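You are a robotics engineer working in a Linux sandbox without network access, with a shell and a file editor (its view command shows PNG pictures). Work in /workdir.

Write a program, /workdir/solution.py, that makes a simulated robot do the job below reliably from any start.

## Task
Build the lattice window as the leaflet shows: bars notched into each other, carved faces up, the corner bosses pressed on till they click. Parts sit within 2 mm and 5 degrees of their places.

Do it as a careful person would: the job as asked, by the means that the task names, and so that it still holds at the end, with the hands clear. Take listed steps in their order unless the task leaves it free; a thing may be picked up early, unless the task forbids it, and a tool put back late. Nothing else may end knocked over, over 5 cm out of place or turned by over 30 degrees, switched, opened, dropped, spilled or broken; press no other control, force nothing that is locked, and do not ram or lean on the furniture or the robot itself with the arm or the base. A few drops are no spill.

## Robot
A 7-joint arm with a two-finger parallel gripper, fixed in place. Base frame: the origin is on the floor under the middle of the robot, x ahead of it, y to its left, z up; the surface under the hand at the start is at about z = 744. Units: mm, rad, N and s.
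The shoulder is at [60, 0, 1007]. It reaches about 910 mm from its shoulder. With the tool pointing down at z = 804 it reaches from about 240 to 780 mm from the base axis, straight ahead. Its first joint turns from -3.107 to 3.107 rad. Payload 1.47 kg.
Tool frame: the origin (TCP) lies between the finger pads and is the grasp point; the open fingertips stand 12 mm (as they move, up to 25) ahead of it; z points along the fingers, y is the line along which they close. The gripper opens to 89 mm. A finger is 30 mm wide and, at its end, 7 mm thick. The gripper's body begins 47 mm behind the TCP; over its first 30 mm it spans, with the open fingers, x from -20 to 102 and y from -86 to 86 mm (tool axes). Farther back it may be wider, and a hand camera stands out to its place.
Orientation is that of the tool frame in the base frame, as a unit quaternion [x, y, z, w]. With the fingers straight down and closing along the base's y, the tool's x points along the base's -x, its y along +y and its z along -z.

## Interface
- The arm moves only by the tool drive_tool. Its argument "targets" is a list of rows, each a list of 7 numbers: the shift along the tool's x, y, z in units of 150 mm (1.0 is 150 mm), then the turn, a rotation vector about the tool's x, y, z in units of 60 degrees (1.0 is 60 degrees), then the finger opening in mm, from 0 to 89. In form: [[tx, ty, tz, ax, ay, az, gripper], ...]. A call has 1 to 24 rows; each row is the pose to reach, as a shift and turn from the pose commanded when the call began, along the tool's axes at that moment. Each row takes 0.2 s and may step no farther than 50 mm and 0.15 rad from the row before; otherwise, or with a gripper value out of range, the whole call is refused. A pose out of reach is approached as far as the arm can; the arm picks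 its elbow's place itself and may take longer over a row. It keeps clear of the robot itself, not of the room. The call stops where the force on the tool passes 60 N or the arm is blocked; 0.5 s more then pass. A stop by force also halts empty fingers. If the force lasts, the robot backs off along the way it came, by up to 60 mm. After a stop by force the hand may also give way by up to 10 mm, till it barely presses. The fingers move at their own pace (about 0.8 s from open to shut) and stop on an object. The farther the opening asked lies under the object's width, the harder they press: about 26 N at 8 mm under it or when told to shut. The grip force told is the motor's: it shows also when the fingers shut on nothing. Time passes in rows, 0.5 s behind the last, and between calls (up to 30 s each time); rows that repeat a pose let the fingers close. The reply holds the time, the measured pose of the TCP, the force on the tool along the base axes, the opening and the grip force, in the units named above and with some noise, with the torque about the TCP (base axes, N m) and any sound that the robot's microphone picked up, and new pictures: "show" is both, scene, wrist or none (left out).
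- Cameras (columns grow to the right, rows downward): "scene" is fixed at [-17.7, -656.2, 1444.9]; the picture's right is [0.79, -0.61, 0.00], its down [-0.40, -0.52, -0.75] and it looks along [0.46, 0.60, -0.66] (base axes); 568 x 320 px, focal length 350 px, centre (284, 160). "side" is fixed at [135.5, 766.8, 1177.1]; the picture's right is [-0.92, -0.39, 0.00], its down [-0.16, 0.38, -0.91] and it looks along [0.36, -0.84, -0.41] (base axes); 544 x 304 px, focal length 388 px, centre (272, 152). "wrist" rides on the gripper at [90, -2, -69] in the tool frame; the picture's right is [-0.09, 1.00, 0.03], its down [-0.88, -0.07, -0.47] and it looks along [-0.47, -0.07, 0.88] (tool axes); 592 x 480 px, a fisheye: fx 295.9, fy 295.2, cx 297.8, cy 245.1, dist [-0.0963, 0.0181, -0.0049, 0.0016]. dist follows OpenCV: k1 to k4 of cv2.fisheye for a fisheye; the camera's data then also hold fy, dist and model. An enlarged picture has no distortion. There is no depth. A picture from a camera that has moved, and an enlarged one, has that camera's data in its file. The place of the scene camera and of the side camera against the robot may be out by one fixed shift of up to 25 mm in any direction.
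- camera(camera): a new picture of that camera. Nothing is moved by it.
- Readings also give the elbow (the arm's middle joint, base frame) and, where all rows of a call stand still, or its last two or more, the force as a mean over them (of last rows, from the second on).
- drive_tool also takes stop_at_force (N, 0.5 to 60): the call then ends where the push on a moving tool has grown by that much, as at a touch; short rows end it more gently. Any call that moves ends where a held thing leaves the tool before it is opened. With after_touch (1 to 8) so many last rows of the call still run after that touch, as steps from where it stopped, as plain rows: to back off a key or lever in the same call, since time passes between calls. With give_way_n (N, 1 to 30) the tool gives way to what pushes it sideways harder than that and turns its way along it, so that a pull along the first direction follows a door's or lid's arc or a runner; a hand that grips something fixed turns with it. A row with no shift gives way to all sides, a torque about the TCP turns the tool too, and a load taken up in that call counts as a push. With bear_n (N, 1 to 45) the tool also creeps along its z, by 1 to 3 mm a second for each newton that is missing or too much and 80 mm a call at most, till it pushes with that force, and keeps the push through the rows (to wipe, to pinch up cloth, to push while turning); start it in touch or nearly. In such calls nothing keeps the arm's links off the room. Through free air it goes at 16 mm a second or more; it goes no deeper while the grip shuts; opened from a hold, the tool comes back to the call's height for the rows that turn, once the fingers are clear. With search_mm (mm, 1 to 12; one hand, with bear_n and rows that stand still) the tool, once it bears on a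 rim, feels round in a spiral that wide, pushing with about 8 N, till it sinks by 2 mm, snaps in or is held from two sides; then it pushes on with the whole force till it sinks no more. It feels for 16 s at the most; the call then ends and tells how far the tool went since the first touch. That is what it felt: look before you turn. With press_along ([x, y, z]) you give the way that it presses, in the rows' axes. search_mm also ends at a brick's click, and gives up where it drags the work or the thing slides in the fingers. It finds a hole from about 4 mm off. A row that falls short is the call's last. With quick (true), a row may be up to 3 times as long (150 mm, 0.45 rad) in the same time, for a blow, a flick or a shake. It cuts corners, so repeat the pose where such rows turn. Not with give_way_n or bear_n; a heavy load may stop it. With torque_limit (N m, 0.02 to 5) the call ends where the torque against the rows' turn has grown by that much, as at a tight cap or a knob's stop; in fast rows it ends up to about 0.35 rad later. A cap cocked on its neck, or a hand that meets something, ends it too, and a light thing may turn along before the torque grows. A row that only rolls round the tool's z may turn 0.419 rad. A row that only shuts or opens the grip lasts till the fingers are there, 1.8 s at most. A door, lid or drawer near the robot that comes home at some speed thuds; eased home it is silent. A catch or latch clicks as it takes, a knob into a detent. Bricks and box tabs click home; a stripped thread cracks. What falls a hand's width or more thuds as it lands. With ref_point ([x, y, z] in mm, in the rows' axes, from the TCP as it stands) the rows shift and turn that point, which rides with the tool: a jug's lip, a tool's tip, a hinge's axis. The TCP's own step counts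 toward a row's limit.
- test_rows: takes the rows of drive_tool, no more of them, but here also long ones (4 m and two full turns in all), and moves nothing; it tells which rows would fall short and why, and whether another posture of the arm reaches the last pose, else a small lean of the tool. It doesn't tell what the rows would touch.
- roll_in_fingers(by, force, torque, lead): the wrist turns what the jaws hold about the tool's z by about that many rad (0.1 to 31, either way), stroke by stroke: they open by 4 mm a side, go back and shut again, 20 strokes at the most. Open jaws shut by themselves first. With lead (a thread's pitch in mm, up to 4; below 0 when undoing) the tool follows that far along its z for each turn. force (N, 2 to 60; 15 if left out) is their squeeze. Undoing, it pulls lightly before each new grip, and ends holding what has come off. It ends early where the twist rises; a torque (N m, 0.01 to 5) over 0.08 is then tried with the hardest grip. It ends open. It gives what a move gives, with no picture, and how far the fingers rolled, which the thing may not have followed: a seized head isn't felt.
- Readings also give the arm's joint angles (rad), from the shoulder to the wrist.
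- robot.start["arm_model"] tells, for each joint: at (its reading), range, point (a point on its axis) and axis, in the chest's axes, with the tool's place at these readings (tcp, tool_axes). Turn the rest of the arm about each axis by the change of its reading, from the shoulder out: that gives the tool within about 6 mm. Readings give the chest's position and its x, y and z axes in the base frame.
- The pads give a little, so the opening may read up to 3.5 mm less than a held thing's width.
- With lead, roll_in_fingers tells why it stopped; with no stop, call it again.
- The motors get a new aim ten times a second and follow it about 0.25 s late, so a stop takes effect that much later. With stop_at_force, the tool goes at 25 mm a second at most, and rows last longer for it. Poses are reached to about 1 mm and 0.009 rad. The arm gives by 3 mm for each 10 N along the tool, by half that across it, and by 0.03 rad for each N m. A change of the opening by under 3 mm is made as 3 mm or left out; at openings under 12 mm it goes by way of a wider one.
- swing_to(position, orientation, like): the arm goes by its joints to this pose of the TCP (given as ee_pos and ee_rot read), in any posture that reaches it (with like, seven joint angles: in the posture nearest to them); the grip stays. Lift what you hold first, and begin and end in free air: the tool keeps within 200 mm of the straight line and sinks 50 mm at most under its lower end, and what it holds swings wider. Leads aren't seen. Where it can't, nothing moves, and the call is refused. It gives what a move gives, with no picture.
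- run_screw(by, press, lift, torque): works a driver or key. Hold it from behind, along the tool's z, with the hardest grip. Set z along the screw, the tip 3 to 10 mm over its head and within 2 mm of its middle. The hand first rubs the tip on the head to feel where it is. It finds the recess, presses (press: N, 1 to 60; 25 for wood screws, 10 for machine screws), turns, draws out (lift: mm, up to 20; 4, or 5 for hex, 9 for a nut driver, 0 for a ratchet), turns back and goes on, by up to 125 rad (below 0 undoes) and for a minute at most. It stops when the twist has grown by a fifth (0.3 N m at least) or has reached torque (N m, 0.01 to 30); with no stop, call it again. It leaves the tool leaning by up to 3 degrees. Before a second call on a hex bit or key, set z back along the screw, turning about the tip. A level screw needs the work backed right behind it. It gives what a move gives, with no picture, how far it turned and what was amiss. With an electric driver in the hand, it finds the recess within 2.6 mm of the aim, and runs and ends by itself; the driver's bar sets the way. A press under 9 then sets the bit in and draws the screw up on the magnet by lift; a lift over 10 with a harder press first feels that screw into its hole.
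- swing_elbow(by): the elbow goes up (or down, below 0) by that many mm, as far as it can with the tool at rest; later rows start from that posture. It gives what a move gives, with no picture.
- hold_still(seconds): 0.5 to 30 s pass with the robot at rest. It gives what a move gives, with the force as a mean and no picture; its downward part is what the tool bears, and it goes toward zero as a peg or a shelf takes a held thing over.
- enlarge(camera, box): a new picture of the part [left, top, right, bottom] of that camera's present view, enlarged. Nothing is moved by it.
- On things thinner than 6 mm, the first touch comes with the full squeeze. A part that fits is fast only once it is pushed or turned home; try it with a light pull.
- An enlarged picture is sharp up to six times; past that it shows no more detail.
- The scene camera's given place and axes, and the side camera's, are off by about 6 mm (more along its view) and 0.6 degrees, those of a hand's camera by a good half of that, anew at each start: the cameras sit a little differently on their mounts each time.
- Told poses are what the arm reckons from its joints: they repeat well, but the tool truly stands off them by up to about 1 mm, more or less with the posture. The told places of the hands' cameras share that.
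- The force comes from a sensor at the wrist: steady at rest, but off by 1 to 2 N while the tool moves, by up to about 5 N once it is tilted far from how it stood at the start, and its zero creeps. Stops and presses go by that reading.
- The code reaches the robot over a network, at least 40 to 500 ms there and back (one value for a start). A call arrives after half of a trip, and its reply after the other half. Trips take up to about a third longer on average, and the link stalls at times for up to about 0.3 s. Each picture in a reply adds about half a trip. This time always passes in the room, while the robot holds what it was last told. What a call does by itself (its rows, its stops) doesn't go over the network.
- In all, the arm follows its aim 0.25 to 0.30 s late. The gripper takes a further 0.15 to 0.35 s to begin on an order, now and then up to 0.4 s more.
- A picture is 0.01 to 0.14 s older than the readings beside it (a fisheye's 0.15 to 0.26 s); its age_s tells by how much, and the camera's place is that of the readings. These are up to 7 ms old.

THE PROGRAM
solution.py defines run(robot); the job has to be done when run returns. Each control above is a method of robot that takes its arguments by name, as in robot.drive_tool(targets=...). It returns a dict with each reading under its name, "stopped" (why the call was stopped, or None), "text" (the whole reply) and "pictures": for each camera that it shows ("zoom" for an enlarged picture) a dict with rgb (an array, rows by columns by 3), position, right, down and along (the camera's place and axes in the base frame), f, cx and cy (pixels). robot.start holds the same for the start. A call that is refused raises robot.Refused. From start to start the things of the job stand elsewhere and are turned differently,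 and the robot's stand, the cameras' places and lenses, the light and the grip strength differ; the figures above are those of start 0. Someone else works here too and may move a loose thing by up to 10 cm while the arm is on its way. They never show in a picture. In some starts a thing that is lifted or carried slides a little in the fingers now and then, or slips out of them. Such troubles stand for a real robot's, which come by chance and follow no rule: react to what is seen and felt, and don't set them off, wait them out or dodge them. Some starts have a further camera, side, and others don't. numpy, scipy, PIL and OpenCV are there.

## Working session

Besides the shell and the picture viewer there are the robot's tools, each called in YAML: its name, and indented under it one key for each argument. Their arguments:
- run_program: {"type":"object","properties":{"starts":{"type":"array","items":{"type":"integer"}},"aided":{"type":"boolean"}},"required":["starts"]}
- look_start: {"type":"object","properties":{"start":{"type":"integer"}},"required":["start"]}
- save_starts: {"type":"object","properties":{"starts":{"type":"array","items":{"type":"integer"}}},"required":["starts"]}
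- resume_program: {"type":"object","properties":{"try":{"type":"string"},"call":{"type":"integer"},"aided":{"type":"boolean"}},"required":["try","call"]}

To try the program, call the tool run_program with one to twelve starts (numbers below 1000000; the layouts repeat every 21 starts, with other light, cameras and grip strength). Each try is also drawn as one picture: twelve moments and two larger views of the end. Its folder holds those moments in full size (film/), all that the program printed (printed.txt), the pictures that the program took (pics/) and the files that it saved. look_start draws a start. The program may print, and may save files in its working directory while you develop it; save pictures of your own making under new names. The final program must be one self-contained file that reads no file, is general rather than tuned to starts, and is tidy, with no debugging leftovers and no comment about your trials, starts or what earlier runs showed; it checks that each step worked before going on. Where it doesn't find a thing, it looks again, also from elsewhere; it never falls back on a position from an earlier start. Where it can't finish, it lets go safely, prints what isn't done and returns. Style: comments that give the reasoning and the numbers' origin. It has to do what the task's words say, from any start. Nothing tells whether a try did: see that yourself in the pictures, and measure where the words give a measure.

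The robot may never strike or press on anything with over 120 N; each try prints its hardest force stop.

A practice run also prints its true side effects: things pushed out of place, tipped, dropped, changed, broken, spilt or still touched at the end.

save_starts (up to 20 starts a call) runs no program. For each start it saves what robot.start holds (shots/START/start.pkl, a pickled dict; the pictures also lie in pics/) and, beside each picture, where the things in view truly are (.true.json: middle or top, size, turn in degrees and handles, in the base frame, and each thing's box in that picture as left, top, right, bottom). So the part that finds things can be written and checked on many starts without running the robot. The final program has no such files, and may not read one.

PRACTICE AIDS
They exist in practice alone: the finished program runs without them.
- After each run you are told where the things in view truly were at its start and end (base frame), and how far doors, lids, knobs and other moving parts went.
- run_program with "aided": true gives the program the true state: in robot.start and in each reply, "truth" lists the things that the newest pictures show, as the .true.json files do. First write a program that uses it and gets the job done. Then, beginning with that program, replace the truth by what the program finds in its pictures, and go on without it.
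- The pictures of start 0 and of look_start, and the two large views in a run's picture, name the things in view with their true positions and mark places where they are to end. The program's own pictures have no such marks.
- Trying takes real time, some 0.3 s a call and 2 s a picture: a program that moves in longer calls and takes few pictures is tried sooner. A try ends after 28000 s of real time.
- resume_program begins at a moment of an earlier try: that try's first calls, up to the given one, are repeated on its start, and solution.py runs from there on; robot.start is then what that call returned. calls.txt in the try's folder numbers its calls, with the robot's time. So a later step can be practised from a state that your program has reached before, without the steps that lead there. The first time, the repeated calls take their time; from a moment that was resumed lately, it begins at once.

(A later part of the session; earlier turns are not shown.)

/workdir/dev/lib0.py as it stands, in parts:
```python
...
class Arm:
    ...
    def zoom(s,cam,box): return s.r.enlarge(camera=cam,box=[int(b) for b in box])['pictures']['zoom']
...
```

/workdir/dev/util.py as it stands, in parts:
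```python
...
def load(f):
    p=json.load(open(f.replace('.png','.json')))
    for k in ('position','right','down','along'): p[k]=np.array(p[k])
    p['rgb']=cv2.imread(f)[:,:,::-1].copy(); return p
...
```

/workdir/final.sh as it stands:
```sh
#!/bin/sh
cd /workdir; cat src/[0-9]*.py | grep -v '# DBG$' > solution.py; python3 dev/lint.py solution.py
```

```bash
cd /workdir && cat src/60_scene.py; cat dev/tail_dbg.py dev/tail1.py dev/real.py dev/q.sh
```

```text
# ----------------------------------------------------------------------------
# Looking over the bench, and getting about on it
# ----------------------------------------------------------------------------

SURVEY_HEIGHT = 350  # of the TCP over the bench: above the leaflet and the ornaments
SURVEY = ([(440, bearing) for bearing in (-1.0, -0.5, 0.0, 0.5, 1.0)]
          + [(650, bearing) for bearing in (0.85, 0.43, 0.0, -0.43, -0.85)])  # radius, bearing
# The kinds that a wide picture can't tell apart.
LOOKALIKES = {DARK: (DARK, PALE), PALE: (DARK, PALE), SIDE: (SIDE, CROSS), CROSS: (SIDE, CROSS),
              CREST: (CREST,), BOSS: (BOSS,)}


class Scene:
    """What is known of the frame, the pieces and the room round them."""

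    def __init__(self, arm):
        self.arm = arm
        self.shapes = kit_shapes()
        self.bench_z = ROUGH_BENCH_Z
        self.frame = self.surroundings = None
        self.loose, self.built = [], []
        self.load = None  # the piece in the fingers, with its pose in the tool frame

    def others(self, piece=None):
        return [other for other in (self.frame, *self.built, *self.loose) if other is not piece]

    def blockers(self, piece):
        """What is near enough to the piece to hide some of it."""
        near = [(other.shape, other.pose) for other in self.others(piece)
                if other.gap(piece.skin).min() < 40]
        return near + ([(self.load.shape, self.arm.pose @ self.load.pose)] if self.load else [])

    def missing(self, score=0.0):
        """The kinds of which not all pieces are known, or not known that well."""
        kinds = [piece.kind for piece in self.built + self.loose if piece.score >= score]
        return [kind for kind, count in KIT.items() if kinds.count(kind) < count]

    # -- getting about

    def fits(self, tool, opening, things):
        """Whether the hand is clear of the bench and of these things."""
        hand = Piece("hand", hand_shape(round(opening), True), tool)
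        skin = np.vstack([hand.corners, hand.skin])
        for thing in things:
            near = skin[np.linalg.norm(skin - thing.middle, axis=1) < thing.shape.size.max() + 30]
            if len(near) and min(thing.gap(near).min(), hand.gap(thing.skin).min()) < 0:
                return False
        return skin[:, 2].min() > self.bench_z

    def risk(self, rows):
        """What speaks against passing through each of these polar poses, in rows of detour."""
        arm, load, tools = self.arm, self.load, self.arm.from_polar(rows)
        risk = 10 * self.surroundings.crowding(tools, max(arm.opening, arm.grip), load)
        risk += np.maximum(5 - arm.spare_reach(tools), 0) + 10 * arm.cramp(tools, rows[:, 3]) ** 2
        if load:
            # Nothing is carried where it couldn't be fetched back: off the bench, or,
            # for a boss, over the lattice, whose meshes are as wide as it is.
            middles = carry_each(tools, [load.middle])[:, 0]
            risk += np.clip(50 - self.surroundings.from_edge(middles), 0, 60) / 6
            if load.kind == BOSS:
                over = np.abs(carry(inverse(self.frame.pose), middles)[:, :2]).max(1)
                risk += np.clip(130 - over / self.frame.shape.scale, 0, 60) / 8
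        return risk

    def route(self, goal, pace):
        """A short and safe way to the goal, found by bending the direct one ever more finely."""
        best = direct = np.linspace(self.arm.polar_aim(), self.arm.polar(goal), 5)
        spread = np.outer((0, 1, 1, 1, 0), (90, 0.2, 0 if self.load else 50, 0.7, 0.05, 0.05))
        random, shares = np.random.default_rng(0), np.linspace(0.05, 0.95, 10)[:, None]
        for size in np.geomspace(1, 0.1, 16):
            bends = sum(random.normal(size=(120, count, 6)) * (random.random((120, count, 6)) < 0.3)
                        for count in (1, 5))
            tries = np.concatenate([[best], best + size * spread * bends])
            rows = tries[:, :-1, None] + shares * np.diff(tries, axis=1)[:, :, None]
            risk = self.risk(rows.reshape(-1, 6)).reshape(rows.shape[:3]).mean(2)
            if risk[0].max() < 0.05 and best is direct:
                break
            swerve = (np.abs(tries - direct) / (spread + 1e-6)).sum((1, 2))
            best = tries[np.argmin((leg_rows(tries, pace) * (1 + risk)).sum(1) + swerve / 4)]
        return self.arm.arc(best, pace)

    def go(self, goal, wary=False):
        """Goes round what is tall and over what is flat; a load goes low and slowly."""
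        arm, ground = self.arm, Ground(self.others(), self.bench_z)
        pace, margin = (25, 50 if wary else 10) if self.load else (40, 25)
        way = [arm.aim] + self.route(goal, pace)
        c = self.surroundings.crowding(np.array(way), max(arm.opening, arm.grip), self.load)  # DBG
        if c.max() > 0.3: print("   crowd", np.array([c[0], c.max(), c[-1]]), len(way))  # DBG
        body = np.vstack([hand_shape(round(arm.opening), True).skin,
                          *([self.load.skin] if self.load else [])])
        z = ndimage.maximum_filter1d(
            [tool[2, 3] + max(margin - ground.headroom(carry(tool, body)), 0) for tool in way], 3)
        z = np.minimum(np.maximum.accumulate(z), np.maximum.accumulate(z[::-1])[::-1])  # no dips
        rows = np.arange(len(z))
        z = (z - 15 * np.abs(rows - rows[:, None])).max(1)  # 15 mm a row at the steepest
        way = [at_height(tool, height) for tool, height in zip(way, z)]
        arm.drive(arm.line(arm.aim, way[0], pace) + way[1:] + arm.line(way[-1], goal, pace))
        arm.raise_elbow()
        if arm.miss(goal) > 20:
            raise Setback("the arm can't get there")

    def unwind(self):
        """Takes an arm whose joints have flipped over into free air, and straightens it."""
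        arm = self.arm
        if arm.is_wound(1.6):
            free = arm.polar(arm.aim)
            free[0], free[2] = SURVEY[0][0], self.bench_z + SURVEY_HEIGHT
            with contextlib.suppress(Setback):
                self.go(arm.from_polar([free])[0])
            arm.straighten()

    def vantage(self, point, like, distance):
        """A tool pose, turned like the given one, from which the camera sees the point."""
        arm, ground = self.arm, Ground(self.others(), self.bench_z)
        # 0.25 rad off the tool's z is midway between the fingertips and the picture's top.
        spot = arm.mount[:3, 3] + distance * np.array([-np.sin(0.25), 0, np.cos(0.25)])
        tool = shift(*point - carry(like, spot)) @ like
        headroom = ground.headroom(carry(tool, hand_shape(FULL_OPEN, True).skin))
        tool = shift(z=max(30 - headroom, 0)) @ tool
        # What is far off, or next to something tall, is looked at aslant.
        leans = steps_grid((1, 0.05), (1, 0.05))
        tools = np.array([turn_about(point, lean) @ tool for lean in leans])
        cost = (np.linalg.norm(leans, axis=1) + np.maximum(15 - arm.spare_reach(tools), 0)
                + 2 * arm.cramp(tools, arm.polar(tools)[:, 3]) ** 2
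                + 3 * self.surroundings.crowding(tools, arm.grip)
                + np.maximum(min(tool[2, 3], self.bench_z + 120) - tools[:, 2, 3], 0) / 20)
        return tools[cost.argmin()]

    def look_down_on(self, point, twist, distance):
        like = hand_pose(0, 0, 0, self.arm.bearing(point) + twist)
        self.unwind()
        goal = self.vantage(point, like, distance)
        try:
            self.go(goal)
        except Setback:  # an arm that has jammed comes free only by its joints
            print("swing")  # DBG
            self.arm.swing(goal)

    # -- the frame

    def overview(self, radius, bearing):
        """A wide picture from high up, the hand leant so that the camera looks down."""
        arm, height = self.arm, self.bench_z + SURVEY_HEIGHT
        lean = np.interp(radius, (400, 650), (0.1, 0.4))
        arm.fly(arm.from_polar([(radius, bearing, height, 0,
                                 lean * np.sin(bearing), -lean * np.cos(bearing))])[0], height)
        arm.straighten()
        return arm.view(carry(arm.pose @ arm.mount, [(-66, -85, 100), (66, 47, 100)]))

    def find_frame(self):
        """Finds the frame and calibrates the wrist camera on it."""
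        shape = self.shapes[FRAME]
        for radius, bearing in sorted(SURVEY, key=lambda spot: (spot[0], abs(spot[1]))):
            view, matches = self.overview(radius, bearing), []
            for scale in np.arange(0.86, 1.15, 0.033):  # steps of 3 mm at the frame's rim
                shape.scale = scale
                matches.append((*match_frame(shape, view, self.bench_z), scale))
            _, guesses, shape.scale = max(matches, key=lambda match: match[0])
            pose, score = best_of(rough_frame_fit(shape, guess, view) for guess in guesses)
            print("frame", pose[:3, 3], score)  # DBG
            if score > LIKELY and self.calibrate_on(pose):
                return
        raise Setback("the frame is nowhere to be seen")

    def calibrate_on(self, pose):
        """Views from all round tell the camera's offset, near and far ones the kit's scale."""
        arm, shape, views = self.arm, self.shapes[FRAME], []
        middle = carry(pose, (0, 0, FRAME_TOP))
        for twist, pitch, distance in ((0, 0.4, 420), (1.3, 0.4, 270), (2.5, 0, 350),
                                       (1.5, -0.3, 330), (0, -0.1, 280), (-1.3, 0.4, 400),
                                       (-2.5, 0, 270), (-1.5, -0.3, 330)):
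            tool = hand_pose(0, 0, 0, arm.bearing(middle) + twist) @ turn(y=pitch)
            arm.fly(shift(*middle - carry(tool @ arm.mount, (0, 0, distance))) @ tool,
                    self.bench_z + 100)
            view = arm.view(around(middle, 170))
            seen, score = rough_frame_fit(shape, pose, view)
            print("  cal", offset(pose, seen)[:3], round(score, 2))  # DBG
            if score > STILL_THERE:
                view.align(seen, pose)
                views.append(view)
        if len(views) < 6:
            return False
        pose, arm.mount = calibrate(shape, pose, views, arm.mount)
        for other in self.shapes.values():
            other.scale = shape.scale
        self.frame, self.bench_z = Piece(FRAME, shape, pose), pose[2, 3]
        print("calibrated", pose[:3, 3], round(yaw_of(pose), 3), round(shape.scale, 4), offset(arm.told_mount, arm.mount) * MM, np.std([offset(arm.mount, v.mount)[:3] for v in views], 0))  # DBG
        return True

    def touch_bench(self):
        """Sets the camera's heights by a touch of the bench inside the frame."""
        arm, opening = self.arm, 20
        x, y = self.frame.pose[:2, 3]
        down = hand_pose(x, y, self.bench_z + tip_reach(opening), arm.bearing((x, y)) - np.pi / 2)
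        arm.grip = opening
        arm.fly(shift(z=50) @ down, self.bench_z + 100)
        arm.feel(shift(z=8) @ down, 5, pace=5)
        touched = arm.feel(shift(z=-5) @ down, 3, pace=1)
        arm.rest()
        error = arm.pose[2, 3] - down[2, 3]
        print("touch", round(error, 2), arm.force)  # DBG
        arm.move(shift(z=80) @ down)
        if not touched or error > 6:
            raise Setback("the bench isn't at the height that the pictures gave")
        arm.mount = shift(z=-error) @ arm.mount
        self.frame.pose = shift(z=error) @ self.frame.pose
        self.bench_z += error

    def move_frame(self, pose):
        for piece in self.built:
            piece.pose = pose @ inverse(self.frame.pose) @ piece.pose
        self.frame.pose = pose

    def fit_frame(self, guess, view):
        frame = self.frame
        blockers = [(piece.shape, guess @ inverse(frame.pose) @ piece.pose) for piece in self.built]
        blockers += [(self.load.shape, self.arm.pose @ self.load.pose)] if self.load else []
        level = shift(*guess[:2, 3], self.bench_z) @ turn(z=yaw_of(guess))
        freedom = (3, 3, 0.2, 0.0003, 0.0003, 0.02)
        pose, score = fit(frame.shape, level, [view], freedom, 1.5, blockers)
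        if score < 0.7:
            pose, score = best_of([(pose, score),
                                   level_fit(frame.shape, level, [view], 6, blockers, freedom)])
        print("   frame", (offset(frame.pose, pose) * MM)[[0, 1, 2, 5]], round(score, 2))  # DBG
        record("frame", score, [view], [Piece(FRAME, frame.shape, pose)], blockers, level)  # DBG
        return pose, score

    def track_frame(self, view):
        """Follows the frame, which lies loose and shifts a little."""
        pose, score = self.fit_frame(self.frame.pose, view)
        if score < STILL_THERE:
            raise Setback("the frame is no longer where it lay")
        self.move_frame(pose)

    def refind_frame(self):
        for twist in (0, 1.2, -1.2):
            self.look_down_on(self.frame.middle, twist, 420)
            view = self.arm.view(around(self.frame.middle, 260))
            guesses = self.frame.pose, *match_frame(self.frame.shape, view, self.bench_z)[1]
            pose, score = best_of(self.fit_frame(guess, view) for guess in guesses)
            if score > STILL_THERE:
                self.move_frame(pose)
                return
        raise Setback("the frame is nowhere to be seen")

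    # -- the loose pieces

    def survey(self):
        """Looks over the whole bench for the pieces and for what stands in the way."""
        self.arm.grip = FULL_OPEN
        spots = carry(self.frame.pose, plan_points((-500, -100), (500, 230), 15, 0).reshape(-1, 3))
        views, masks = [], []
        for radius, bearing in SURVEY:
            views.append(self.overview(radius, bearing))
            masks.append(bench_mask(views[-1], self.bench_z, spots[:, :2]))
            self.spot_upright(views[-1], masks[-1])
        self.surroundings = Surroundings(views, masks, self.others(),
                                         find_leaflet(self.frame, views), self.bench_z)

    def adopt(self, piece):
        """Takes in a find, unless its room is taken by anything but a poorer fit of itself."""
        rivals = [other for other in self.others()
                  if piece.overlaps(other) or other.overlaps(piece)]
        if piece.score > LIKELY and all(
                other in self.loose and other.kind == piece.kind
                and other.score < min(piece.score - 0.1, CONVINCING) for other in rivals):
            self.loose = [other for other in self.loose if other not in rivals] + [piece]
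        if sum(other.kind == piece.kind for other in self.others()) > KIT[piece.kind]:
            self.loose.remove(min((other for other in self.loose if other.kind == piece.kind),
                                  key=lambda other: other.score))

    def spot_upright(self, view, mask):
        """Picks out likely pieces in a wide picture and checks each in an enlarged one."""
        cell, middle = 1.7, view.rays(np.array(view.rgb.shape[:2]) / 2)
        middle = view.eye + middle * (self.bench_z - view.eye[2]) / middle[2]
        points = plan_points(middle - 290, middle + 290, cell, self.bench_z + 13)
        field, likely = plan_field(view, points, cell), []
        rub_out(field, points, cell, view, [(thing.shape, thing.pose) for thing in self.others()])
        for kind in self.missing(CONVINCING):
            shape = self.shapes[kind]
            for match, x, y, yaw in plan_matches(field, points, cell, shape, np.eye(4),
                                                 PERIOD[kind], 2 * KIT[kind] + 3):
                likely.append(Piece(kind, shape, shift(x, y, self.bench_z) @ turn(z=yaw), match))
        for guess in sorted(likely, key=lambda piece: -piece.score * piece.shape.size[0] ** 0.3):
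            if (guess.score < 0.36 or any(guess.overlaps(other) for other in self.others())
                    or sample(view.free(), view.project(guess.skin)[None]).mean() < 0.95
                    or sample(mask, view.project(around(guess.skin, 30))[None]).mean() < 0.1
                    or unit(view.eye - guess.middle)[2] < 0.8):
                continue
            close = self.arm.view(around(guess.corners, 15 + guess.shape.size[0] / 8))
            reach, blockers = 11 if guess.shape.is_long else 4, self.blockers(guess)
            fits = [Piece(kind, self.shapes[kind],
                          *level_fit(self.shapes[kind], guess.pose, [close], reach, blockers))
                    for kind in LOOKALIKES[guess.kind]]
            # A pale bar bears out much of a dark one's plainer outline, but not the other way.
            piece = max(fits, key=lambda piece: piece.score - 0.1 * (piece.kind == DARK))
            print("  spot", guess.kind, guess.pose[:2, 3], round(guess.score, 2), "->", piece.kind, piece.middle, np.array([p.score for p in fits]))  # DBG
            if guess.score + piece.score > 2 * LIKELY:
                self.adopt(piece)

    def confirm(self, piece):
        """Measures a loose piece afresh, or forgets it if it is no longer there."""
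        view = self.arm.view(around(piece.corners, 12 + piece.shape.size[0] / 10))
        pose, score = level_fit(piece.shape, piece.pose, [view], 4, self.blockers(piece))
        print("  confirm", piece.kind, piece.middle, (offset(piece.pose, pose) * MM)[[0, 1, 2, 5]], round(score, 2))  # DBG
        record("confirm", score, [view], [Piece(piece.kind, piece.shape, pose)], self.blockers(piece), piece.pose)  # DBG
        moved = np.linalg.norm(offset(piece.pose, pose)[:3]) >= 6
        if score > (CONVINCING if moved else STILL_THERE):
            piece.pose, piece.score = pose, score
        else:
            self.loose.remove(piece)
        return piece in self.loose

    def search(self, place, twist):
        """Looks round a place for the missing pieces, which may lie on any face or on others."""
        arm, place = self.arm, np.r_[place[:2], self.bench_z]
        arm.grip = FULL_OPEN
        self.look_down_on(place, twist, 390)
        arm.straighten()
        view = arm.view(around(place, 200))
        for piece in list(self.loose):
            if (np.linalg.norm(piece.middle - place) < 200
                    and sample(view.free(), view.project(piece.skin)[None]).mean() > 0.9):
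                self.confirm(piece)
        record("search", 0, [view], self.others(), [], shift(*place))  # DBG
        guesses = self.rough_guesses(view, place)
        if not guesses:
            return
        # A second look from another side tells heights, and which face is up.
        self.look_down_on(guesses[0][0].middle, twist - np.copysign(2.0, twist), 230)
        fits = []
        for guess, first in guesses:
            second = arm.view(around(guess.corners, 15))
            pose, _ = free_fit(guess.shape, guess.pose, [second, first], first.eye,
                               self.blockers(guess))
            piece = self.settle(Piece(guess.kind, guess.shape, pose), [second, first])
            print("  second", piece.kind, piece.middle, "up", pose[2, :3], "low", round(piece.corners[:, 2].min() - self.bench_z, 1), round(guess.score, 2), round(piece.score, 2))  # DBG
            record("second", piece.score, [second, first], [piece], self.blockers(piece), guess.pose)  # DBG
            if self.is_borne(piece):
                fits.append(piece)
        # The plainer face is borne out by the other one too. So in a near tie the carving
        # wins, or the hole under a boss.
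        fits.sort(key=lambda piece: piece.pose[2, 2] * (0.1 if piece.kind == BOSS else -0.03)
                  - piece.score)
        for piece in fits:
            if piece.kind in self.missing():
                self.adopt(piece)

    def is_borne(self, piece):
        """Whether a fitted piece rests on something, neither afloat nor sunk into it."""
        lowest = piece.corners[:, 2].min() - self.bench_z
        clear = min(lowest, *(other.gap(piece.skin).min() for other in self.others()))
        touch = min(clear, *(piece.gap(other.skin).min() for other in self.others()))
        return clear > -3 and touch < 2.5 and (lowest < 2.5 or piece.score > CONVINCING)

    def settle(self, piece, views):
        """Scores a freely fitted piece, and lays it flat on the bench if that fits as well."""
        shape, blockers = piece.shape, self.blockers(piece)

        def score(pose):
            return np.mean([agreement(shape, pose, [view], blockers) for view in views])

        piece.score = score(piece.pose)
        flat = piece.laid_flat(self.bench_z)
        if np.abs(carry(flat, shape.corners) - piece.corners).max() < (6 if shape.is_long else 3):
            flat, _ = level_fit(shape, flat, views, 2, blockers)
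            if score(flat) > piece.score - 0.1:
                piece.pose, piece.score = flat, max(score(flat), piece.score)
        return piece

    def rough_guesses(self, view, place):
        """The best few poses for the missing pieces, each with an enlarged picture."""
        cell, likely = 1.5, []
        known = [(thing.shape, thing.pose) for thing in self.others()]
        for top in (13, 27, 41):  # on the bench, on another piece, on the frame
            points = plan_points(place - 220, place + 220, cell, self.bench_z + top)
            field = plan_field(view, points, cell)
            rub_out(field, points, cell, view, known)
            for kind, roll in itertools.product(self.missing(), (0, np.pi / 2, np.pi)):
                shape = self.shapes[kind]
                rest = shape.resting(turn(x=roll))
                z = self.bench_z + max(top - carry(rest, shape.corners)[:, 2].max(), 0)
                period = 2 * np.pi if roll == np.pi / 2 else PERIOD[kind]
                likely += [Piece(kind, shape, shift(x, y, z) @ turn(z=yaw) @ rest, match) for
                           match, x, y, yaw in plan_matches(field, points, cell, shape, rest,
                                                            period, 3)]
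        likely = [piece for piece in likely
                  if self.surroundings.from_edge(piece.corners).max() > -60]
        guesses, closes = [], []
        for kind in self.missing():
            for guess in sorted((piece for piece in likely if piece.kind == kind),
                                key=lambda piece: -piece.score)[:14]:
                close = next((close for other, close in closes if other == kind
                              and close.holds(close.project(guess.corners), 10).all()), None)
                if close is None:
                    close = self.arm.view(around(guess.corners, 15 + guess.shape.size[0] / 8))
                    closes.append((kind, close))
                piece = Piece(kind, guess.shape, *free_fit(guess.shape, guess.pose, [close],
                                                           close.eye, self.blockers(guess)))
                print("  rough", kind, guess.middle, guess.pose[2, :3], round(guess.score, 2), "->", piece.middle, piece.pose[2, :3], round(piece.score, 2))  # DBG
                if piece.score > 0.35 and not any(map(piece.overlaps, self.others())):
                    guesses.append((piece, close))
        return sorted(guesses, key=lambda guess: -guess[0].score)[:8]

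import pickle
np.set_printoptions(precision=2,suppress=True,linewidth=200)
MM=np.array([1,1,1,1e3,1e3,1e3]); _n=[0]
def record(tag,score,views,pieces,blockers,first):
    _n[0]+=1
    d=dict(tag=tag,score=score,first=first,scale=pieces[0].shape.scale,pieces=[(p.kind,p.pose) for p in pieces],
           blockers=[(len(s.edges),p) for s,p in blockers],
           views=[dict(png=cv2.imencode('.png',v.rgb,[cv2.IMWRITE_PNG_COMPRESSION,1])[1].tobytes(),f=v.f,centre=v.centre,tool=v.tool,mount=v.mount,opening=v.opening) for v in views])
    pickle.dump(d,open('rec.pkl','ab')); print('   #%d'%_n[0])
_run=run
import time as _time
def run(robot):
    t=_time.process_time()
    _run(robot)
    print('cpu',round(_time.process_time()-t)); print(' '*2600+'.')
# rebuild the surveyed scene of a run offline (cached)
from fake import *
import re
def _load(run,n):
    d=rundir((run,n)); t=open(d+'/printed.txt').read()
    v=[float(x) for x in re.findall(r'-?\d+\.?\d*(?:e-?\d+)?',re.search(r'calibrated(.*)',t)[1])]
    err=float(re.search(r'\ntouch (\S+)',t)[1])
    calls=[l.split() for l in open(d+'/calls.txt')]
    files=sorted(glob.glob(d+'/pics/*zoom.json'),key=lambda s:int(s.split('/')[-1].split('_')[0]))
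    ov=[]
    for f in files:
        j=json.load(open(f))
        if j['position'][2]>v[2]+390 and (not ov or np.linalg.norm(np.subtract(j['position'],last))>50): ov.append(f); last=j['position']
    k=len(re.findall(r'^frame ',t,re.M))
    ov=[f for f in ov if int(f.split('/')[-1].split('_')[0])>44+4*(k-1)][:10]
    return v,err,[load(f.replace('.json','.png')) for f in ov],t
def real(run,n):
    v,err,pics,t=_load(run,n)
    b=fake(n); sc=b.scene; arm=b.arm
    for S in sc.shapes.values(): S.scale=v[4]
    sc.bench_z=v[2]+err; sc.frame.pose=shift(v[0],v[1],sc.bench_z)@turn(z=v[3])
    for p in sc.loose: p.pose[2,3]=sc.bench_z
    for m in re.findall(r'-> boss \[(.*?)\] \[(.*?)\]',t):
        x=np.array(m[0].split(),float)
        if float(m[1])>.55 and sc.frame.gap(x[None])[0]>5 and all(np.linalg.norm(p.middle-x)>10 for p in sc.loose): sc.loose.append(Piece(BOSS,sc.shapes[BOSS],shift(x[0],x[1],sc.bench_z)))
    arm.mount=shift(z=-err)@nudged(arm.told_mount,np.array(v[5:11])/[1,1,1,1e3,1e3,1e3])
    views=[View(p,told_pose(p)@inverse(arm.told_mount),arm.mount,89) for p in pics]
    spots=carry(sc.frame.pose,plan_points((-500,-100),(500,230),15,0).reshape(-1,3))
    masks=[bench_mask(w,sc.bench_z,spots[:,:2]) for w in views]
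    sc.surroundings=Surroundings(views,[m.copy() for m in masks],sc.others(),find_leaflet(sc.frame,views),sc.bench_z)
    b.views,b.masks=views,masks
    return b
def cached(n):
    f=f'/tmp/real{n}.pkl'
    if not os.path.exists(f):
        b=real(RUNS[n],n); b.pic=hull_pic(b,(200,-800),(1100,750),4.5); del b.views,b.masks; pickle.dump(b,open(f,'wb'))
    return pickle.load(open(f,'rb'))
RUNS={0:13,13:14,8:14,1:15,2:15,3:15,9:17,16:17,4:17,5:17,6:18,7:18,10:18,11:18,12:18,14:18}
def hull_pic(b,low=(450,-500),high=(1050,350),cell=1.5):
    sc=b.scene; im=mosaic(b.views,sc.bench_z,low,high,cell); P=plan_points(low,high,cell,sc.bench_z)
    for h,c in ((5,(0,255,0)),(80,(0,255,255)),(160,(0,0,255)),(240,(255,0,255))):
        m=np.uint8(sc.surroundings.room(P+(0,0,h))<0.5)
        cv2.drawContours(im,cv2.findContours(m,cv2.RETR_LIST,cv2.CHAIN_APPROX_NONE)[0],-1,c,1)
    cv2.drawContours(im,cv2.findContours(np.uint8(sc.surroundings.from_edge(P)>5),cv2.RETR_LIST,cv2.CHAIN_APPROX_NONE)[0],-1,(255,255,255),1)
    return im
if __name__=='__main__':
    save('/tmp/m.png',mont([cached(n).pic for n in map(int,sys.argv[1:])],8))
#!/bin/sh
for d in /workdir/runs/$1_start*; do echo "== $(basename $d) SHORT $(grep -c SHORT $d/printed.txt)"; grep -n "^[A-Za-z ]*: \|att [12]\|  drag\|^The\|^swing" $d/printed.txt | sed 's/ roll 0.00 spare 12//; s/  */ /g; s/ cost.*//' | cut -c1-90 | awk -F: '{k=$0; sub(/^[0-9]*:/,"",k); if(k==p){n++}else{if(n)print "   (+" n ")"; n=0; print}; p=k}' | head -${2:-30}; done
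```

```bash
cd /workdir/dev && python3 - <<'E'
import json,glob,numpy as np
fs=sorted(glob.glob('../runs/033_start72/pics/*zoom.json'))
for f in fs:
    j=json.load(open(f)); p=np.array(j['position'])
    n=int(f.split('/')[-1][:3])
    if n>180: print(n,p.round(),np.round(j['along'],2),round(j['f']))
E
```

```text
183 [ 625.   24. 1169.] [-0.5   0.01 -0.87] 453
186 [ 652. -207. 1119.] [-0.47 -0.18 -0.87] 538
187 [ 652. -207. 1119.] [-0.47 -0.18 -0.87] 908
188 [ 652. -207. 1119.] [-0.47 -0.18 -0.87] 1115
189 [ 652. -207. 1119.] [-0.47 -0.18 -0.87] 1591
190 [ 652. -207. 1119.] [-0.47 -0.18 -0.87] 1681
191 [ 652. -207. 1119.] [-0.47 -0.18 -0.87] 1291
192 [ 652. -207. 1119.] [-0.47 -0.18 -0.87] 847
194 [ 652. -207. 1119.] [-0.47 -0.18 -0.87] 1132
195 [ 652. -207. 1119.] [-0.47 -0.18 -0.87] 1036
198 [ 590. -259.  972.] [-0.03  0.5  -0.87] 601
199 [ 590. -259.  972.] [-0.03  0.5  -0.87] 604
201 [ 590. -259.  972.] [-0.03  0.5  -0.87] 593
202 [ 590. -259.  972.] [-0.03  0.5  -0.87] 593
203 [ 590. -259.  972.] [-0.03  0.5  -0.87] 593
204 [ 590. -259.  972.] [-0.03  0.5  -0.87] 601
205 [ 590. -259.  972.] [-0.03  0.5  -0.87] 604
206 [ 590. -259.  972.] [-0.03  0.5  -0.87] 561
211 [ 583. -260.  975.] [ 0.02  0.5  -0.87] 527
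214 [ 589. -292.  865.] [ 0.02  0.5  -0.87] 384
220 [ 589. -292.  830.] [ 0.02  0.5  -0.87] 456
225 [560. 114. 865.] [-0.05 -0.5  -0.87] 460
226 [560. 114. 865.] [-0.05 -0.5  -0.87] 423
234 [560. 114. 838.] [-0.05 -0.5  -0.87] 458
239 [560. 108. 895.] [-0.05 -0.5  -0.87] 423
242 [558.  39. 925.] [-0.05 -0.5  -0.87] 397
248 [644. 406. 975.] [ 0.04 -0.5  -0.87] 528
251 [635. 436. 866.] [ 0.04 -0.49 -0.87] 386
256 [635. 437. 830.] [ 0.04 -0.49 -0.87] 454
259 [529. 115. 865.] [-0.05 -0.5  -0.87] 454
260 [529. 115. 865.] [-0.05 -0.5  -0.87] 423
272 [529. 114. 838.] [-0.04 -0.5  -0.87] 453
278 [529. 109. 894.] [-0.04 -0.5  -0.87] 422
281 [526.  40. 925.] [-0.04 -0.5  -0.87] 397
286 [682. 357. 948.] [ 0.59 -0.19 -0.79] 550
290 [696. 415. 855.] [ 0.59 -0.19 -0.79] 434
300 [ 627.   25. 1170.] [-0.5   0.01 -0.87] 455
304 [ 712.  410. 1120.] [ 0.14 -0.34 -0.93] 545
305 [ 712.  410. 1120.] [ 0.14 -0.34 -0.93] 752
306 [ 712.  410. 1120.] [ 0.14 -0.34 -0.93] 1112
311 [698. 381. 970.] [-0.03  0.08 -1.  ] 581
314 [695. 465. 905.] [-0.03  0.08 -1.  ] 377
319 [695. 486. 875.] [-0.03  0.08 -1.  ] 479
326 [673. 262. 897.] [ 0.03  0.08 -1.  ] 479
334 [704. 286. 976.] [-0.37 -0.33 -0.87] 567
337 [722. 311. 865.] [-0.37 -0.33 -0.87] 419
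343 [722. 311. 830.] [-0.37 -0.33 -0.87] 449
346 [501. 114. 865.] [-0.07 -0.5  -0.87] 446
347 [501. 114. 865.] [-0.07 -0.5  -0.87] 423
361 [500. 113. 838.] [-0.06 -0.49 -0.87] 447
366 [499. 109. 895.] [-0.05 -0.5  -0.87] 423
369 [497.  40. 925.] [-0.05 -0.5  -0.87] 398
374 [759. 255. 949.] [ 0.06  0.65 -0.76] 548
378 [803. 286. 860.] [ 0.06  0.65 -0.75] 378
388 [ 626.   24. 1169.] [-0.5   0.01 -0.87] 453
391 [ 714.  411. 1119.] [ 0.14 -0.34 -0.93] 542
392 [ 714.  411. 1119.] [ 0.14 -0.34 -0.93] 1111
397 [762. 256. 949.] [ 0.05  0.66 -0.75] 548
400 [802. 293. 860.] [ 0.05  0.66 -0.75] 384
410 [ 624.   24. 1169.] [-0.49  0.01 -0.87] 451
414 [ 715.  393. 1120.] [ 0.14 -0.29 -0.95] 547
415 [ 715.  393. 1120.] [ 0.14 -0.29 -0.95] 1097
416 [ 715.  393. 1120.] [ 0.14 -0.29 -0.95] 1046
417 [ 715.  393. 1120.] [ 0.14 -0.29 -0.95] 1034
420 [792. 310. 968.] [-0.11  0.41 -0.9 ] 629
422 [792. 310. 968.] [-0.11  0.41 -0.9 ] 629
423 [792. 310. 968.] [-0.11  0.41 -0.9 ] 571
424 [792. 310. 968.] [-0.11  0.41 -0.9 ] 574
425 [792. 310. 968.] [-0.11  0.41 -0.9 ] 545
426 [792. 310. 968.] [-0.11  0.41 -0.9 ] 585
431 [ 625.   24. 1170.] [-0.5   0.01 -0.87] 451
434 [ 715.  393. 1121.] [ 0.14 -0.29 -0.95] 547
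435 [ 715.  393. 1121.] [ 0.14 -0.29 -0.95] 1119
440 [ 625.   24. 1170.] [-0.49  0.01 -0.87] 453
444 [ 716.  392. 1120.] [ 0.14 -0.29 -0.95] 545
445 [ 716.  392. 1120.] [ 0.14 -0.29 -0.95] 1111
450 [ 625.   23. 1170.] [-0.5   0.01 -0.87] 453
453 [ 715.  393. 1121.] [ 0.14 -0.3  -0.94] 546
454 [ 715.  392. 1120.] [ 0.14 -0.3  -0.94] 1111
459 [ 626.   23. 1170.] [-0.5   0.01 -0.87] 453
463 [ 715.  393. 1120.] [ 0.14 -0.3  -0.94] 544
464 [ 715.  393. 1120.] [ 0.14 -0.3  -0.94] 1111
469 [ 626.   24. 1170.] [-0.5   0.01 -0.87] 453
472 [ 714.  392. 1121.] [ 0.14 -0.29 -0.95] 550
473 [ 714.  392. 1121.] [ 0.14 -0.29 -0.95] 1120
478 [ 626.   24. 1171.] [-0.5   0.01 -0.87] 453
482 [ 716.  392. 1120.] [ 0.13 -0.29 -0.95] 545
483 [ 716.  392. 1120.] [ 0.13 -0.29 -0.95] 1111
488 [ 626.   24. 1171.] [-0.5   0.01 -0.87] 453
491 [ 716.  393. 1121.] [ 0.14 -0.3  -0.94] 546
492 [ 716.  393. 1121.] [ 0.14 -0.3  -0.94] 1110
497 [ 625.   24. 1170.] [-0.49  0.01 -0.87] 452
501 [ 716.  392. 1120.] [ 0.14 -0.29 -0.95] 547
502 [ 716.  392. 1120.] [ 0.14 -0.29 -0.95] 1111
507 [ 625.   24. 1170.] [-0.49  0.01 -0.87] 453
510 [ 715.  393. 1120.] [ 0.14 -0.3  -0.94] 544
511 [ 715.  393. 1120.] [ 0.14 -0.3  -0.94] 1110
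516 [ 625.   23. 1169.] [-0.49  0.01 -0.87] 451
519 [ 715.  392. 1120.] [ 0.14 -0.29 -0.95] 547
520 [ 715.  392. 1120.] [ 0.14 -0.29 -0.95] 1111
526 [ 626.   24. 1170.] [-0.5   0.01 -0.87] 453
529 [ 716.  392. 1120.] [ 0.13 -0.29 -0.95] 544
530 [ 716.  392. 1120.] [ 0.13 -0.29 -0.95] 1111
535 [ 626.   23. 1170.] [-0.5   0.01 -0.87] 453
538 [ 714.  393. 1120.] [ 0.14 -0.29 -0.95] 547
539 [ 714.  393. 1120.] [ 0.14 -0.29 -0.95] 1119
545 [ 626.   24. 1170.] [-0.5   0.01 -0.87] 453
548 [ 715.  392. 1121.] [ 0.14 -0.29 -0.95] 547
549 [ 715.  392. 1121.] [ 0.14 -0.29 -0.95] 1111
554 [ 626.   23. 1170.] [-0.5   0.01 -0.87] 453
557 [ 714.  393. 1121.] [ 0.14 -0.29 -0.94] 547
558 [ 714.  393. 1121.] [ 0.14 -0.29 -0.94] 1120
563 [ 625.   24. 1170.] [-0.5   0.01 -0.87] 453
567 [ 715.  392. 1121.] [ 0.14 -0.29 -0.95] 547
568 [ 715.  392. 1121.] [ 0.14 -0.29 -0.95] 1112
573 [ 626.   24. 1171.] [-0.5   0.01 -0.87] 455
576 [ 715.  393. 1120.] [ 0.14 -0.3  -0.95] 546
577 [ 715.  393. 1120.] [ 0.14 -0.3  -0.95] 1119
582 [ 626.   24. 1170.] [-0.5   0.01 -0.87] 451
585 [ 715.  393. 1121.] [ 0.14 -0.3  -0.95] 544
586 [ 715.  393. 1121.] [ 0.14 -0.3  -0.95] 1110
591 [ 625.   23. 1170.] [-0.49  0.01 -0.87] 453
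595 [ 715.  392. 1120.] [ 0.14 -0.3  -0.95] 544
596 [ 715.  392. 1120.] [ 0.14 -0.3  -0.95] 1112
```

```bash
cd /workdir && ./build.sh dev/tail_dbg.py dev/tail1.py; cat src/20_parts.py | head -150
```

```text
# ----------------------------------------------------------------------------
# The kit. Sizes are in mm, measured in rectified close-ups, for a kit whose
# mouldings are 200 long. The kit at hand is this one times a common scale,
# which is measured on its frame.
# ----------------------------------------------------------------------------

DARK, PALE, SIDE, CROSS = "dark bar", "pale bar", "side moulding", "cross moulding"
CREST, BOSS, FRAME = "crest", "boss", "frame"
SLOTS = (-48, -16, 16, 48)  # middles of the frame's slots and of the bars' notches
SLOT_FLOOR, FRAME_TOP, MOULDING_TOP = 8, 24, 36
PIN, PIN_TOP = 88, 44  # the corner pins stand at (+-PIN, +-PIN)
PEG_X, PEG_Y, PEG_TOP = 16, 120, 34  # the crest's two pegs on the lintel
CREST_Y = 132  # the crest's middle when it sits on them
PAINT_RISE = 0.3  # the carving shows this far over its face


def carving(half_length, count, half_width, line, y, z, tone):
    """A carved band: two lines, and between them rings and diamonds by turns from both ends."""
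    pitch, z, rows = 2 * half_length / count, z + PAINT_RISE, []
    for side in (-1, 1):
        middle = y + side * half_width
        rows += patch(rectangle(-half_length, half_length, middle - line / 2, middle + line / 2),
                      z, tone)
        for k in range(count // 2):
            x, a, b = side * (half_length - (k + 0.5) * pitch), 0.42 * pitch, 0.7 * half_width
            diamond = [(x + a, y), (x, y + b), (x - a, y), (x, y - b)]
            rows += patch(diamond if k % 2 else oval(x, y, 0.7 * a, 0.85 * b), z, tone)
    return rows


def hole(x, y, z, facing):
    return patch(oval(x, y, 3.8, 3.8), z, -1, facing)


def teeth(half_length):
    """The stretches between the four notches, which are 11 wide."""
    ends = [-half_length] + [x + side for x in SLOTS for side in (-5.5, 5.5)] + [half_length]
    return list(zip(ends[::2], ends[1::2]))


def frame_shape():
    """x runs along the lintel, y from the sill to the lintel."""
    inner, slot_end, outer, top = 75, 87.7, 104, FRAME_TOP
    solids = [prism([(-127.7, outer), (127.7, outer), (139.8, 137.9), (-139.8, 137.9)], 0, top),
              prism([(116, -outer), (-116, -outer), (-127.7, -123.9), (127.7, -123.9)], 0, top)]
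    for s in (-1, 1):
        solids += [block(s * slot_end, s * outer, -slot_end, slot_end, 0, top),
                   block(-outer, outer, s * slot_end, s * outer, 0, top),
                   block(s * inner, s * slot_end, -inner, inner, 0, SLOT_FLOOR),
                   block(-slot_end, slot_end, s * inner, s * slot_end, 0, SLOT_FLOOR),
                   turned(s * PEG_X, PEG_Y, [(2.95, top), (2.95, PEG_TOP - 1), (2, PEG_TOP)], 16)]
        solids += [block(s * inner, s * slot_end, a, b, SLOT_FLOOR, top) for a, b in teeth(inner)]
        solids += [block(a, b, s * inner, s * slot_end, SLOT_FLOOR, top)
                   for a, b in teeth(slot_end)]
        solids += [turned(s * PIN, y, [(2.95, top), (2.95, PIN_TOP - 2.4), (1.8, PIN_TOP)], 16)
                   for y in (-PIN, PIN)]
    return Shape(solids, carving(125, 16, 6.38, 1.5, 121, top, 1)
                 + carving(113, 14, 6.38, 1.5, -114, top, 1))


def crest_shape():
    """The tip points along y. The peacock has a body and a fan of eleven eyes."""
    half, z = [(28, -24), (28, -2.1), (22.1, 10.9)], 14 + PAINT_RISE
    paint = patch(oval(0, -12.6, 4.5, 7.65), z, 0)
    paint += hole(-PEG_X, PEG_Y - CREST_Y, 0, -1) + hole(PEG_X, PEG_Y - CREST_Y, 0, -1)
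    for angle in np.linspace(-1.42, 1.42, 11):
        paint += patch(oval(19.05 * np.sin(angle), 22.6 * np.cos(angle) - 11.46, 2.1, 2.1, 8), z, 0)
    return Shape([prism(half + [(0, 24)] + [(-x, y) for x, y in half[::-1]], 0, 14)], paint)


def kit_shapes():
    def pin_holes(bottom, top):
        return [row for x in (-PIN, PIN) for row in hole(x, 0, bottom, -1) + hole(x, 0, top, 1)]

    return {
        FRAME: frame_shape(),
        DARK: Shape([block(-87, 87, -5, 5, 0, 8)]
                    + [block(a, b, -5, 5, 8, 16) for a, b in teeth(87)]),
        PALE: Shape([block(-87, 87, -5, 5, 8, 16)]
                    + [block(a, b, -5, 5, 0, 8) for a, b in teeth(87)],
                    carving(84, 20, 3.39, 0.9, 0, 16, -1)),
        SIDE: Shape([block(-100, 100, -12, 12, 0, 6), block(-75.5, 75.5, -12, 12, 6, 12)],
                    carving(73, 8, 7.66, 1.45, 0, 12, 1) + pin_holes(0, 6)),
        CROSS: Shape([block(-100, 100, -12, 12, 6, 12), block(-75.5, 75.5, -12, 12, 0, 6)],
                     carving(73, 8, 7.66, 1.45, 0, 12, -1) + pin_holes(6, 12)),
        CREST: crest_shape(),
        BOSS: Shape([turned(0, 0, [(10.85, 0), (10.85, 8.6), (7.65, 13), (2.5, 15)], 32)],
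                    [row for r in (3.25, 10.4) for row in patch(oval(0, 0, r, r, 24), 0, 0, -1)]),
    }


def tip_reach(opening):
    """How far the fingertips stand ahead of the TCP.

    They swing on links; this arc was fitted to touches of the bench at seven openings.
    """
    return np.sqrt(53 ** 2 - ((opening - 19) / 2) ** 2) - 27.9


@functools.lru_cache(maxsize=None)
def hand_shape(opening, whole=False):
    """Boxes round the gripper, in the tool frame; the whole hand has the wrist and camera too.

    By touch, a finger steps from 7 to 14 mm thick at 7.8 mm behind its tip.
    """
    tip, half = tip_reach(opening), opening / 2
    solids = [block(-40, 40, -60, 60, -60, -47)]
    for s in (-1, 1):
        solids += [block(-16, 16, s * (half - 0.5), s * (half + 8), tip - 40, tip + 0.5),
                   block(-12, 12, s * (half + 7), s * (half + 14.5), tip - 40, tip - 7),
                   block(-20, 20, s * (half - 0.5), s * (half + 35), -47, tip - 40)]
    if whole:
        solids += [block(-45, 45, -50, 50, -250, -75), block(70, 108, -25, 25, -100, -58)]
    return Shape(solids)
```

run_program:
  starts: [72]

```text
start 72: the program ran to its end; ended at 1306 s after 843 calls; force stops 0; side effects: none; picture: runs/034_start72/film.png
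truly, at the start (base frame, mm): dark lattice bar middle [560.0, -251.0, 742.0], turned -89.0 degrees; pale lattice bar middle [468.0, 327.0, 742.0], turned -94.0 degrees; dark lattice bar middle [700.0, 460.0, 742.0], turned 89.0 degrees; pale lattice bar middle [531.0, 266.0, 742.0], turned -91.0 degrees; dark lattice bar middle [808.0, 368.0, 742.0], turned -55.0 degrees; pale lattice bar middle [445.0, -256.0, 742.0], turned -88.0 degrees; dark lattice bar middle [655.0, 343.0, 742.0], turned -82.0 degrees; pale lattice bar middle [491.0, 265.0, 742.0], turned 86.0 degrees; side moulding middle [381.0, -303.0, 740.0], turned -84.0 degrees; cross moulding middle [597.0, 374.0, 740.0], turned -76.0 degrees; side moulding middle [507.0, -226.0, 740.0], turned -89.0 degrees; cross moulding middle [404.0, 283.0, 740.0], turned -82.0 degrees; peacock crest middle [634.0, -244.0, 741.0], turned 146.0 degrees; corner boss middle [600.0, -335.0, 741.0], turned 108.0 degrees; corner boss middle [822.0, -226.0, 741.0], turned 175.0 degrees; corner boss middle [690.0, -23.0, 741.0], turned -78.0 degrees
truly, at the end (base frame, mm): dark lattice bar middle [561.0, 17.0, 749.0], turned 88.0 degrees; pale lattice bar middle [515.0, 4.0, 749.0], turned 178.0 degrees; dark lattice bar middle [470.0, 20.0, 749.0], turned 88.0 degrees; pale lattice bar middle [517.0, 65.0, 749.0], turned 178.0 degrees; dark lattice bar middle [500.0, 19.0, 749.0], turned -92.0 degrees; pale lattice bar middle [514.0, -27.0, 749.0], turned -2.0 degrees; dark lattice bar middle [531.0, 18.0, 749.0], turned -92.0 degrees; pale lattice bar middle [516.0, 34.0, 749.0], turned -2.0 degrees; side moulding middle [518.0, 103.0, 763.0], turned -2.0 degrees; cross moulding middle [600.0, 16.0, 763.0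], turned -92.0 degrees; side moulding middle [513.0, -66.0, 763.0], turned -2.0 degrees; cross moulding middle [432.0, 21.0, 763.0], turned -92.0 degrees; peacock crest middle [641.0, 15.0, 764.0], turned -92.0 degrees; corner boss middle [429.0, -62.0, 776.0], turned -164.0 degrees; corner boss middle [434.0, 106.0, 776.0], turned 112.0 degrees; corner boss middle [597.0, -68.0, 776.0], turned 40.0 degrees
                                                                                                                                                                                                                                                                                                                                                                                                                                                                                                                                                                                                                                                                                                                                                                                                                                                                                                                                                                                                                                                                                                                                                                                                                                                                                                                                                                                                                                                                                                                                                                                                                                                                                                                                                                                                                                                                                                                                                                                                                                                                    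                                                                                                                                                                                                                                                                                                                                                                                                                                                                                                                              .
```

```bash
cd /workdir && dev/q.sh 034; grep -n -A9 "^PICK.*bench" runs/034_start72/printed.txt | grep -v "#\|crowd" | cut -c1-170; echo; echo ALL rolled grips; for d in runs/0[123]*_start*; do awk -v d=$(basename $d) '/^PICK/{p=$0} /^  grip/{ if (p ~ /bench/ && p !~ /roll -?0.00/) print d, p, $0}' $d/printed.txt 2>/dev/null; done | sed 's/  */ /g; s/PICK//; s/att 0 bench//; s/cost.*grip/grip/' | cut -c1-150 | tail -70
```

```text
== 034_start72 SHORT 0
544:The lattice window is built.
138:PICK dark bar [806.84 367.87 741.74] att 0 bench along 8 pitch 0.00 roll -0.48 spare 5 bite 3.6 cost 2.74 twist 1.7 t 350.7
139-  confirm dark bar [806.84 367.87 741.74] [-0.15  0.18 -0.01  0.54] 0.82
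141-  confirm dark bar [806.77 367.63 741.73] [ 0.15 -0.6  -0.03  1.02] 0.87
143-  grip 10.0 9.5 [0.2 0.4 2.6] [ 0.02  0.38 -0.73  1.1   1.1   0.1 ]
144-  load [ -0.49   3.15  -0.33 237.14   7.28   0.56] 0.82
146-  load [  0.24  -0.27   0.07 -25.62  -4.75   0.02] 0.82
--
173:PICK dark bar [699.33 460.44 741.74] att 0 bench along 0 pitch -0.70 roll 0.00 spare 12 bite 8.8 cost 0.75 twist 1.0 t 448.5
174-  confirm dark bar [699.33 460.44 741.74] [-0.56  0.13 -0.   -1.71] 0.92
176-  confirm dark bar [699.19 459.89 741.74] [ 0.31 -0.45 -0.    0.64] 0.87
178-  grip 9.6 9.5 [-0.4  0.2  0.4] [ 0.18  0.15 -0.17 -4.11  2.19 -1.52]
179-  load [ 0.4   0.05  0.08 -1.17 -2.17  1.94] 0.84
181-  load [-0.06  0.08 -0.17 -1.67 -5.23 -0.42] 0.83
--
469:PICK boss [ 744.84 -296.05  741.26] att 0 bench along -10 pitch -0.10 roll 0.00 spare 12 bite 4.7 cost 0.54 twist -0.1 t 1096.8
470-  confirm boss [ 744.84 -296.05  741.26] [-0.08 -0.01  0.   -0.04] 1.0
472-  confirm boss [ 744.76 -296.07  741.26] [ 0.32 -0.27 -0.    5.57] 0.96
474-  grip 20.8 20.8 [-0.4  0.5 -0.3] [ 0.17 -0.49 -0.02 -1.27  3.91 -3.89]
475-  load [ 0.66 -0.03 -0.12 -0.02  0.06 -0.  ] 0.88
477-  load [ 0.   -0.01 -0.   -0.03  0.01 -0.  ] 0.94
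--
506:PICK boss [ 822.43 -226.    741.26] att 0 bench along 10 pitch -0.90 roll 0.00 spare 12 bite 4.0 cost 2.13 twist 0.8 t 1194.2
507-   elbow [-1.05  1.08  0.75] [-0.78  0.95  0.36] [228.1, -221.8, 1111.1] [262.9, -173.9, 1137.8] [0.39 0.18 0.01] None
508-  confirm boss [ 822.43 -226.    741.26] [-0.54  0.15  0.    0.96] 0.74
510-  confirm boss [ 821.88 -225.85  741.26] [ 0.83 -0.06 -0.    0.  ] 0.97
512-  grip 20.8 20.8 [-0.4  0.3  0.1] [-0.81  0.09 -0.16  2.01  1.18 -1.97]
513-  load [-0.06  0.26  1.29 -0.01 -0.03 -0.  ] 0.93
515-  load [-0.04 -0.02 -0.07  0.02 -0.01 -0.  ] 0.97

ALL rolled grips
014_start8  cross moulding [771.31 422.9 753.99]  along -50 pitch -0.60 roll -0.11 spare 12 bite 4.2 grip 25.2 24.8 [-0.1 0.3 0. ] [ 0.34 0.35 -0.03 -
015_start1  dark bar [806.9 154.74 750.99]  along 0 pitch -0.20 roll -0.11 spare 12 bite 9.5 grip 10.0 9.7 [-0.1 -0.6 0.9] [-0.12 0.31 -0.63 0.43 0.74
015_start2  dark bar [742.98 337.58 738.79]  along -17 pitch -0.10 roll -0.11 spare 12 bite 10.1 grip 10.9 10.7 [-0.2 -0.2 -0.1] [-0.12 0.42 -0.51 -4.
017_start16  dark bar [746.58 408.41 740.85]  along 0 pitch -0.40 roll -0.24 spare 12 bite 6.3 grip 10.4 10.1 [ 0.2 -0.7 0.9] [ 0.2 -0.31 -0.18 -0.34 
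017_start9  dark bar [808.2 367.06 742.15]  along -15 pitch 0.00 roll 0.48 spare 5 bite 3.6 grip 10.0 9.6 [ 0.8 -0.4 2.7] [-0.08 -1.03 -1.09 0.75 -0.2
019_start10  dark bar [808.48 119.68 754.75]  along -93 pitch -0.30 roll -0.06 spare 12 bite 8.6 grip 10.9 10.6 [ 0.1 -0.2 0.4] [ 0.35 0.7 0.15 -0.26 
023_start20  crest [ 762.32 -350.73 744.35]  along -10 pitch -0.90 roll 0.06 spare 5 bite 4.9 grip 52.9 52.4 [-0.2 0.4 0.3] [-0.46 0.15 0.15 0.5 1.02 
023_start22  dark bar [806.77 154.92 751.01]  along 0 pitch -0.40 roll -0.06 spare 12 bite 9.2 grip 10.0 9.8 [0. 0.1 1.1] [ 0.17 -0.03 -0.51 -7.08 1.1
024_start29  cross moulding [772.22 422.92 753.41]  along -50 pitch -0.60 roll -0.12 spare 12 bite 4.3 grip 25.6 24.8 [0.8 0.6 0.3] [-0.68 0.21 0.28 -
024_start30  dark bar [700.4 460.36 742.35]  along 0 pitch -0.40 roll -0.12 spare 12 bite 8.3 grip 10.0 9.6 [ 0.3 -0.3 -0.1] [-0.42 -0.05 0.48 -0.29 0
024_start30  dark bar [807.77 367.76 742.37]  along 84 pitch 0.00 roll -0.48 spare 5 bite 3.6 grip 10.8 9.6 [ 0.7 -0.1 1.1] [ 0.34 -0.01 -0.15 -5.73 2
024_start31  dark bar [806.63 119.65 754.24]  along -93 pitch -0.30 roll -0.06 spare 12 bite 8.6 grip 10.7 10.6 [ 0.4 -0.7 0. ] [-0.33 0.43 0.32 -4.76
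024_start32  crest [ 728.49 -340.74 751.58]  along 10 pitch -0.70 roll 0.12 spare 12 bite 3.7 grip 50.4 49.8 [ 0.5 -0.5 -0.2] [-0.7 0.06 -0.32 3.69 -1
029_start21  side moulding [ 514.96 -132.06 749.53]  along 79 pitch 0.10 roll 0.06 spare 5 bite 6.6 grip 24.0 23.6 [-0.3 0. 0.2] [ 0.17 -0.38 0.04 -1.
030_start34  cross moulding [895.92 214.3 747.54]  along -26 pitch -0.60 roll -0.12 spare 12 bite 4.1 grip 26.2 25.7 [ 0. -0.1 -0.1] [-0.4 0.45 0.52 -
030_start37  dark bar [745.08 406.66 741.03]  along 0 pitch -0.40 roll -0.24 spare 12 bite 6.3 grip 10.3 10.0 [-0.2 -0.5 -0.5] [-0.02 0.29 0.21 -1.88 
030_start40  boss [ 850.96 -145.85 756.75]  along 10 pitch -0.40 roll 0.06 spare 12 bite 3.8 grip 22.0 21.9 [-0.2 -0.1 -0.1] [ 0.23 -0.65 -0.29 -0.15 
030_start41  crest [ 764.03 -349.84 743.95]  along -10 pitch -0.70 roll 0.06 spare 5 bite 4.9 grip 52.8 52.4 [-3.2 -0.7 -1. ] [-0.5 0.64 -0.02 4.59 1.
031_start43  dark bar [807.66 154.83 750.61]  along 0 pitch -0.40 roll -0.06 spare 12 bite 9.2 grip 9.9 9.8 [0.1 0.2 0.2] [-0.24 0.76 0.03 -0.18 -1.61
031_start50  cross moulding [772.51 422.95 753.7 ]  along -50 pitch -0.60 roll -0.12 spare 12 bite 4.3 grip 24.8 24.8 [ 0.1 -0.1 1.4] [-0.17 0.41 -0.5
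031_start51  dark bar [807.35 368.96 742.07]  along 15 pitch 0.00 roll -0.48 spare 5 bite 3.6 grip 10.8 9.6 [0. 0. 0.6] [-0.36 0.37 -0.88 1. 0.33 1.24
031_start52  dark bar [807.27 120.23 754.75]  along -93 pitch -0.30 roll -0.06 spare 12 bite 8.6 grip 10.9 10.6 [ 0. -0.2 -0.2] [ 0.1 0.05 0.26 0.42 -
034_start72  dark bar [806.84 367.87 741.74]  along 8 pitch 0.00 roll -0.48 spare 5 bite 3.6 grip 10.0 9.5 [0.2 0.4 2.6] [ 0.02 0.38 -0.73 1.1 1.1 0.1
```

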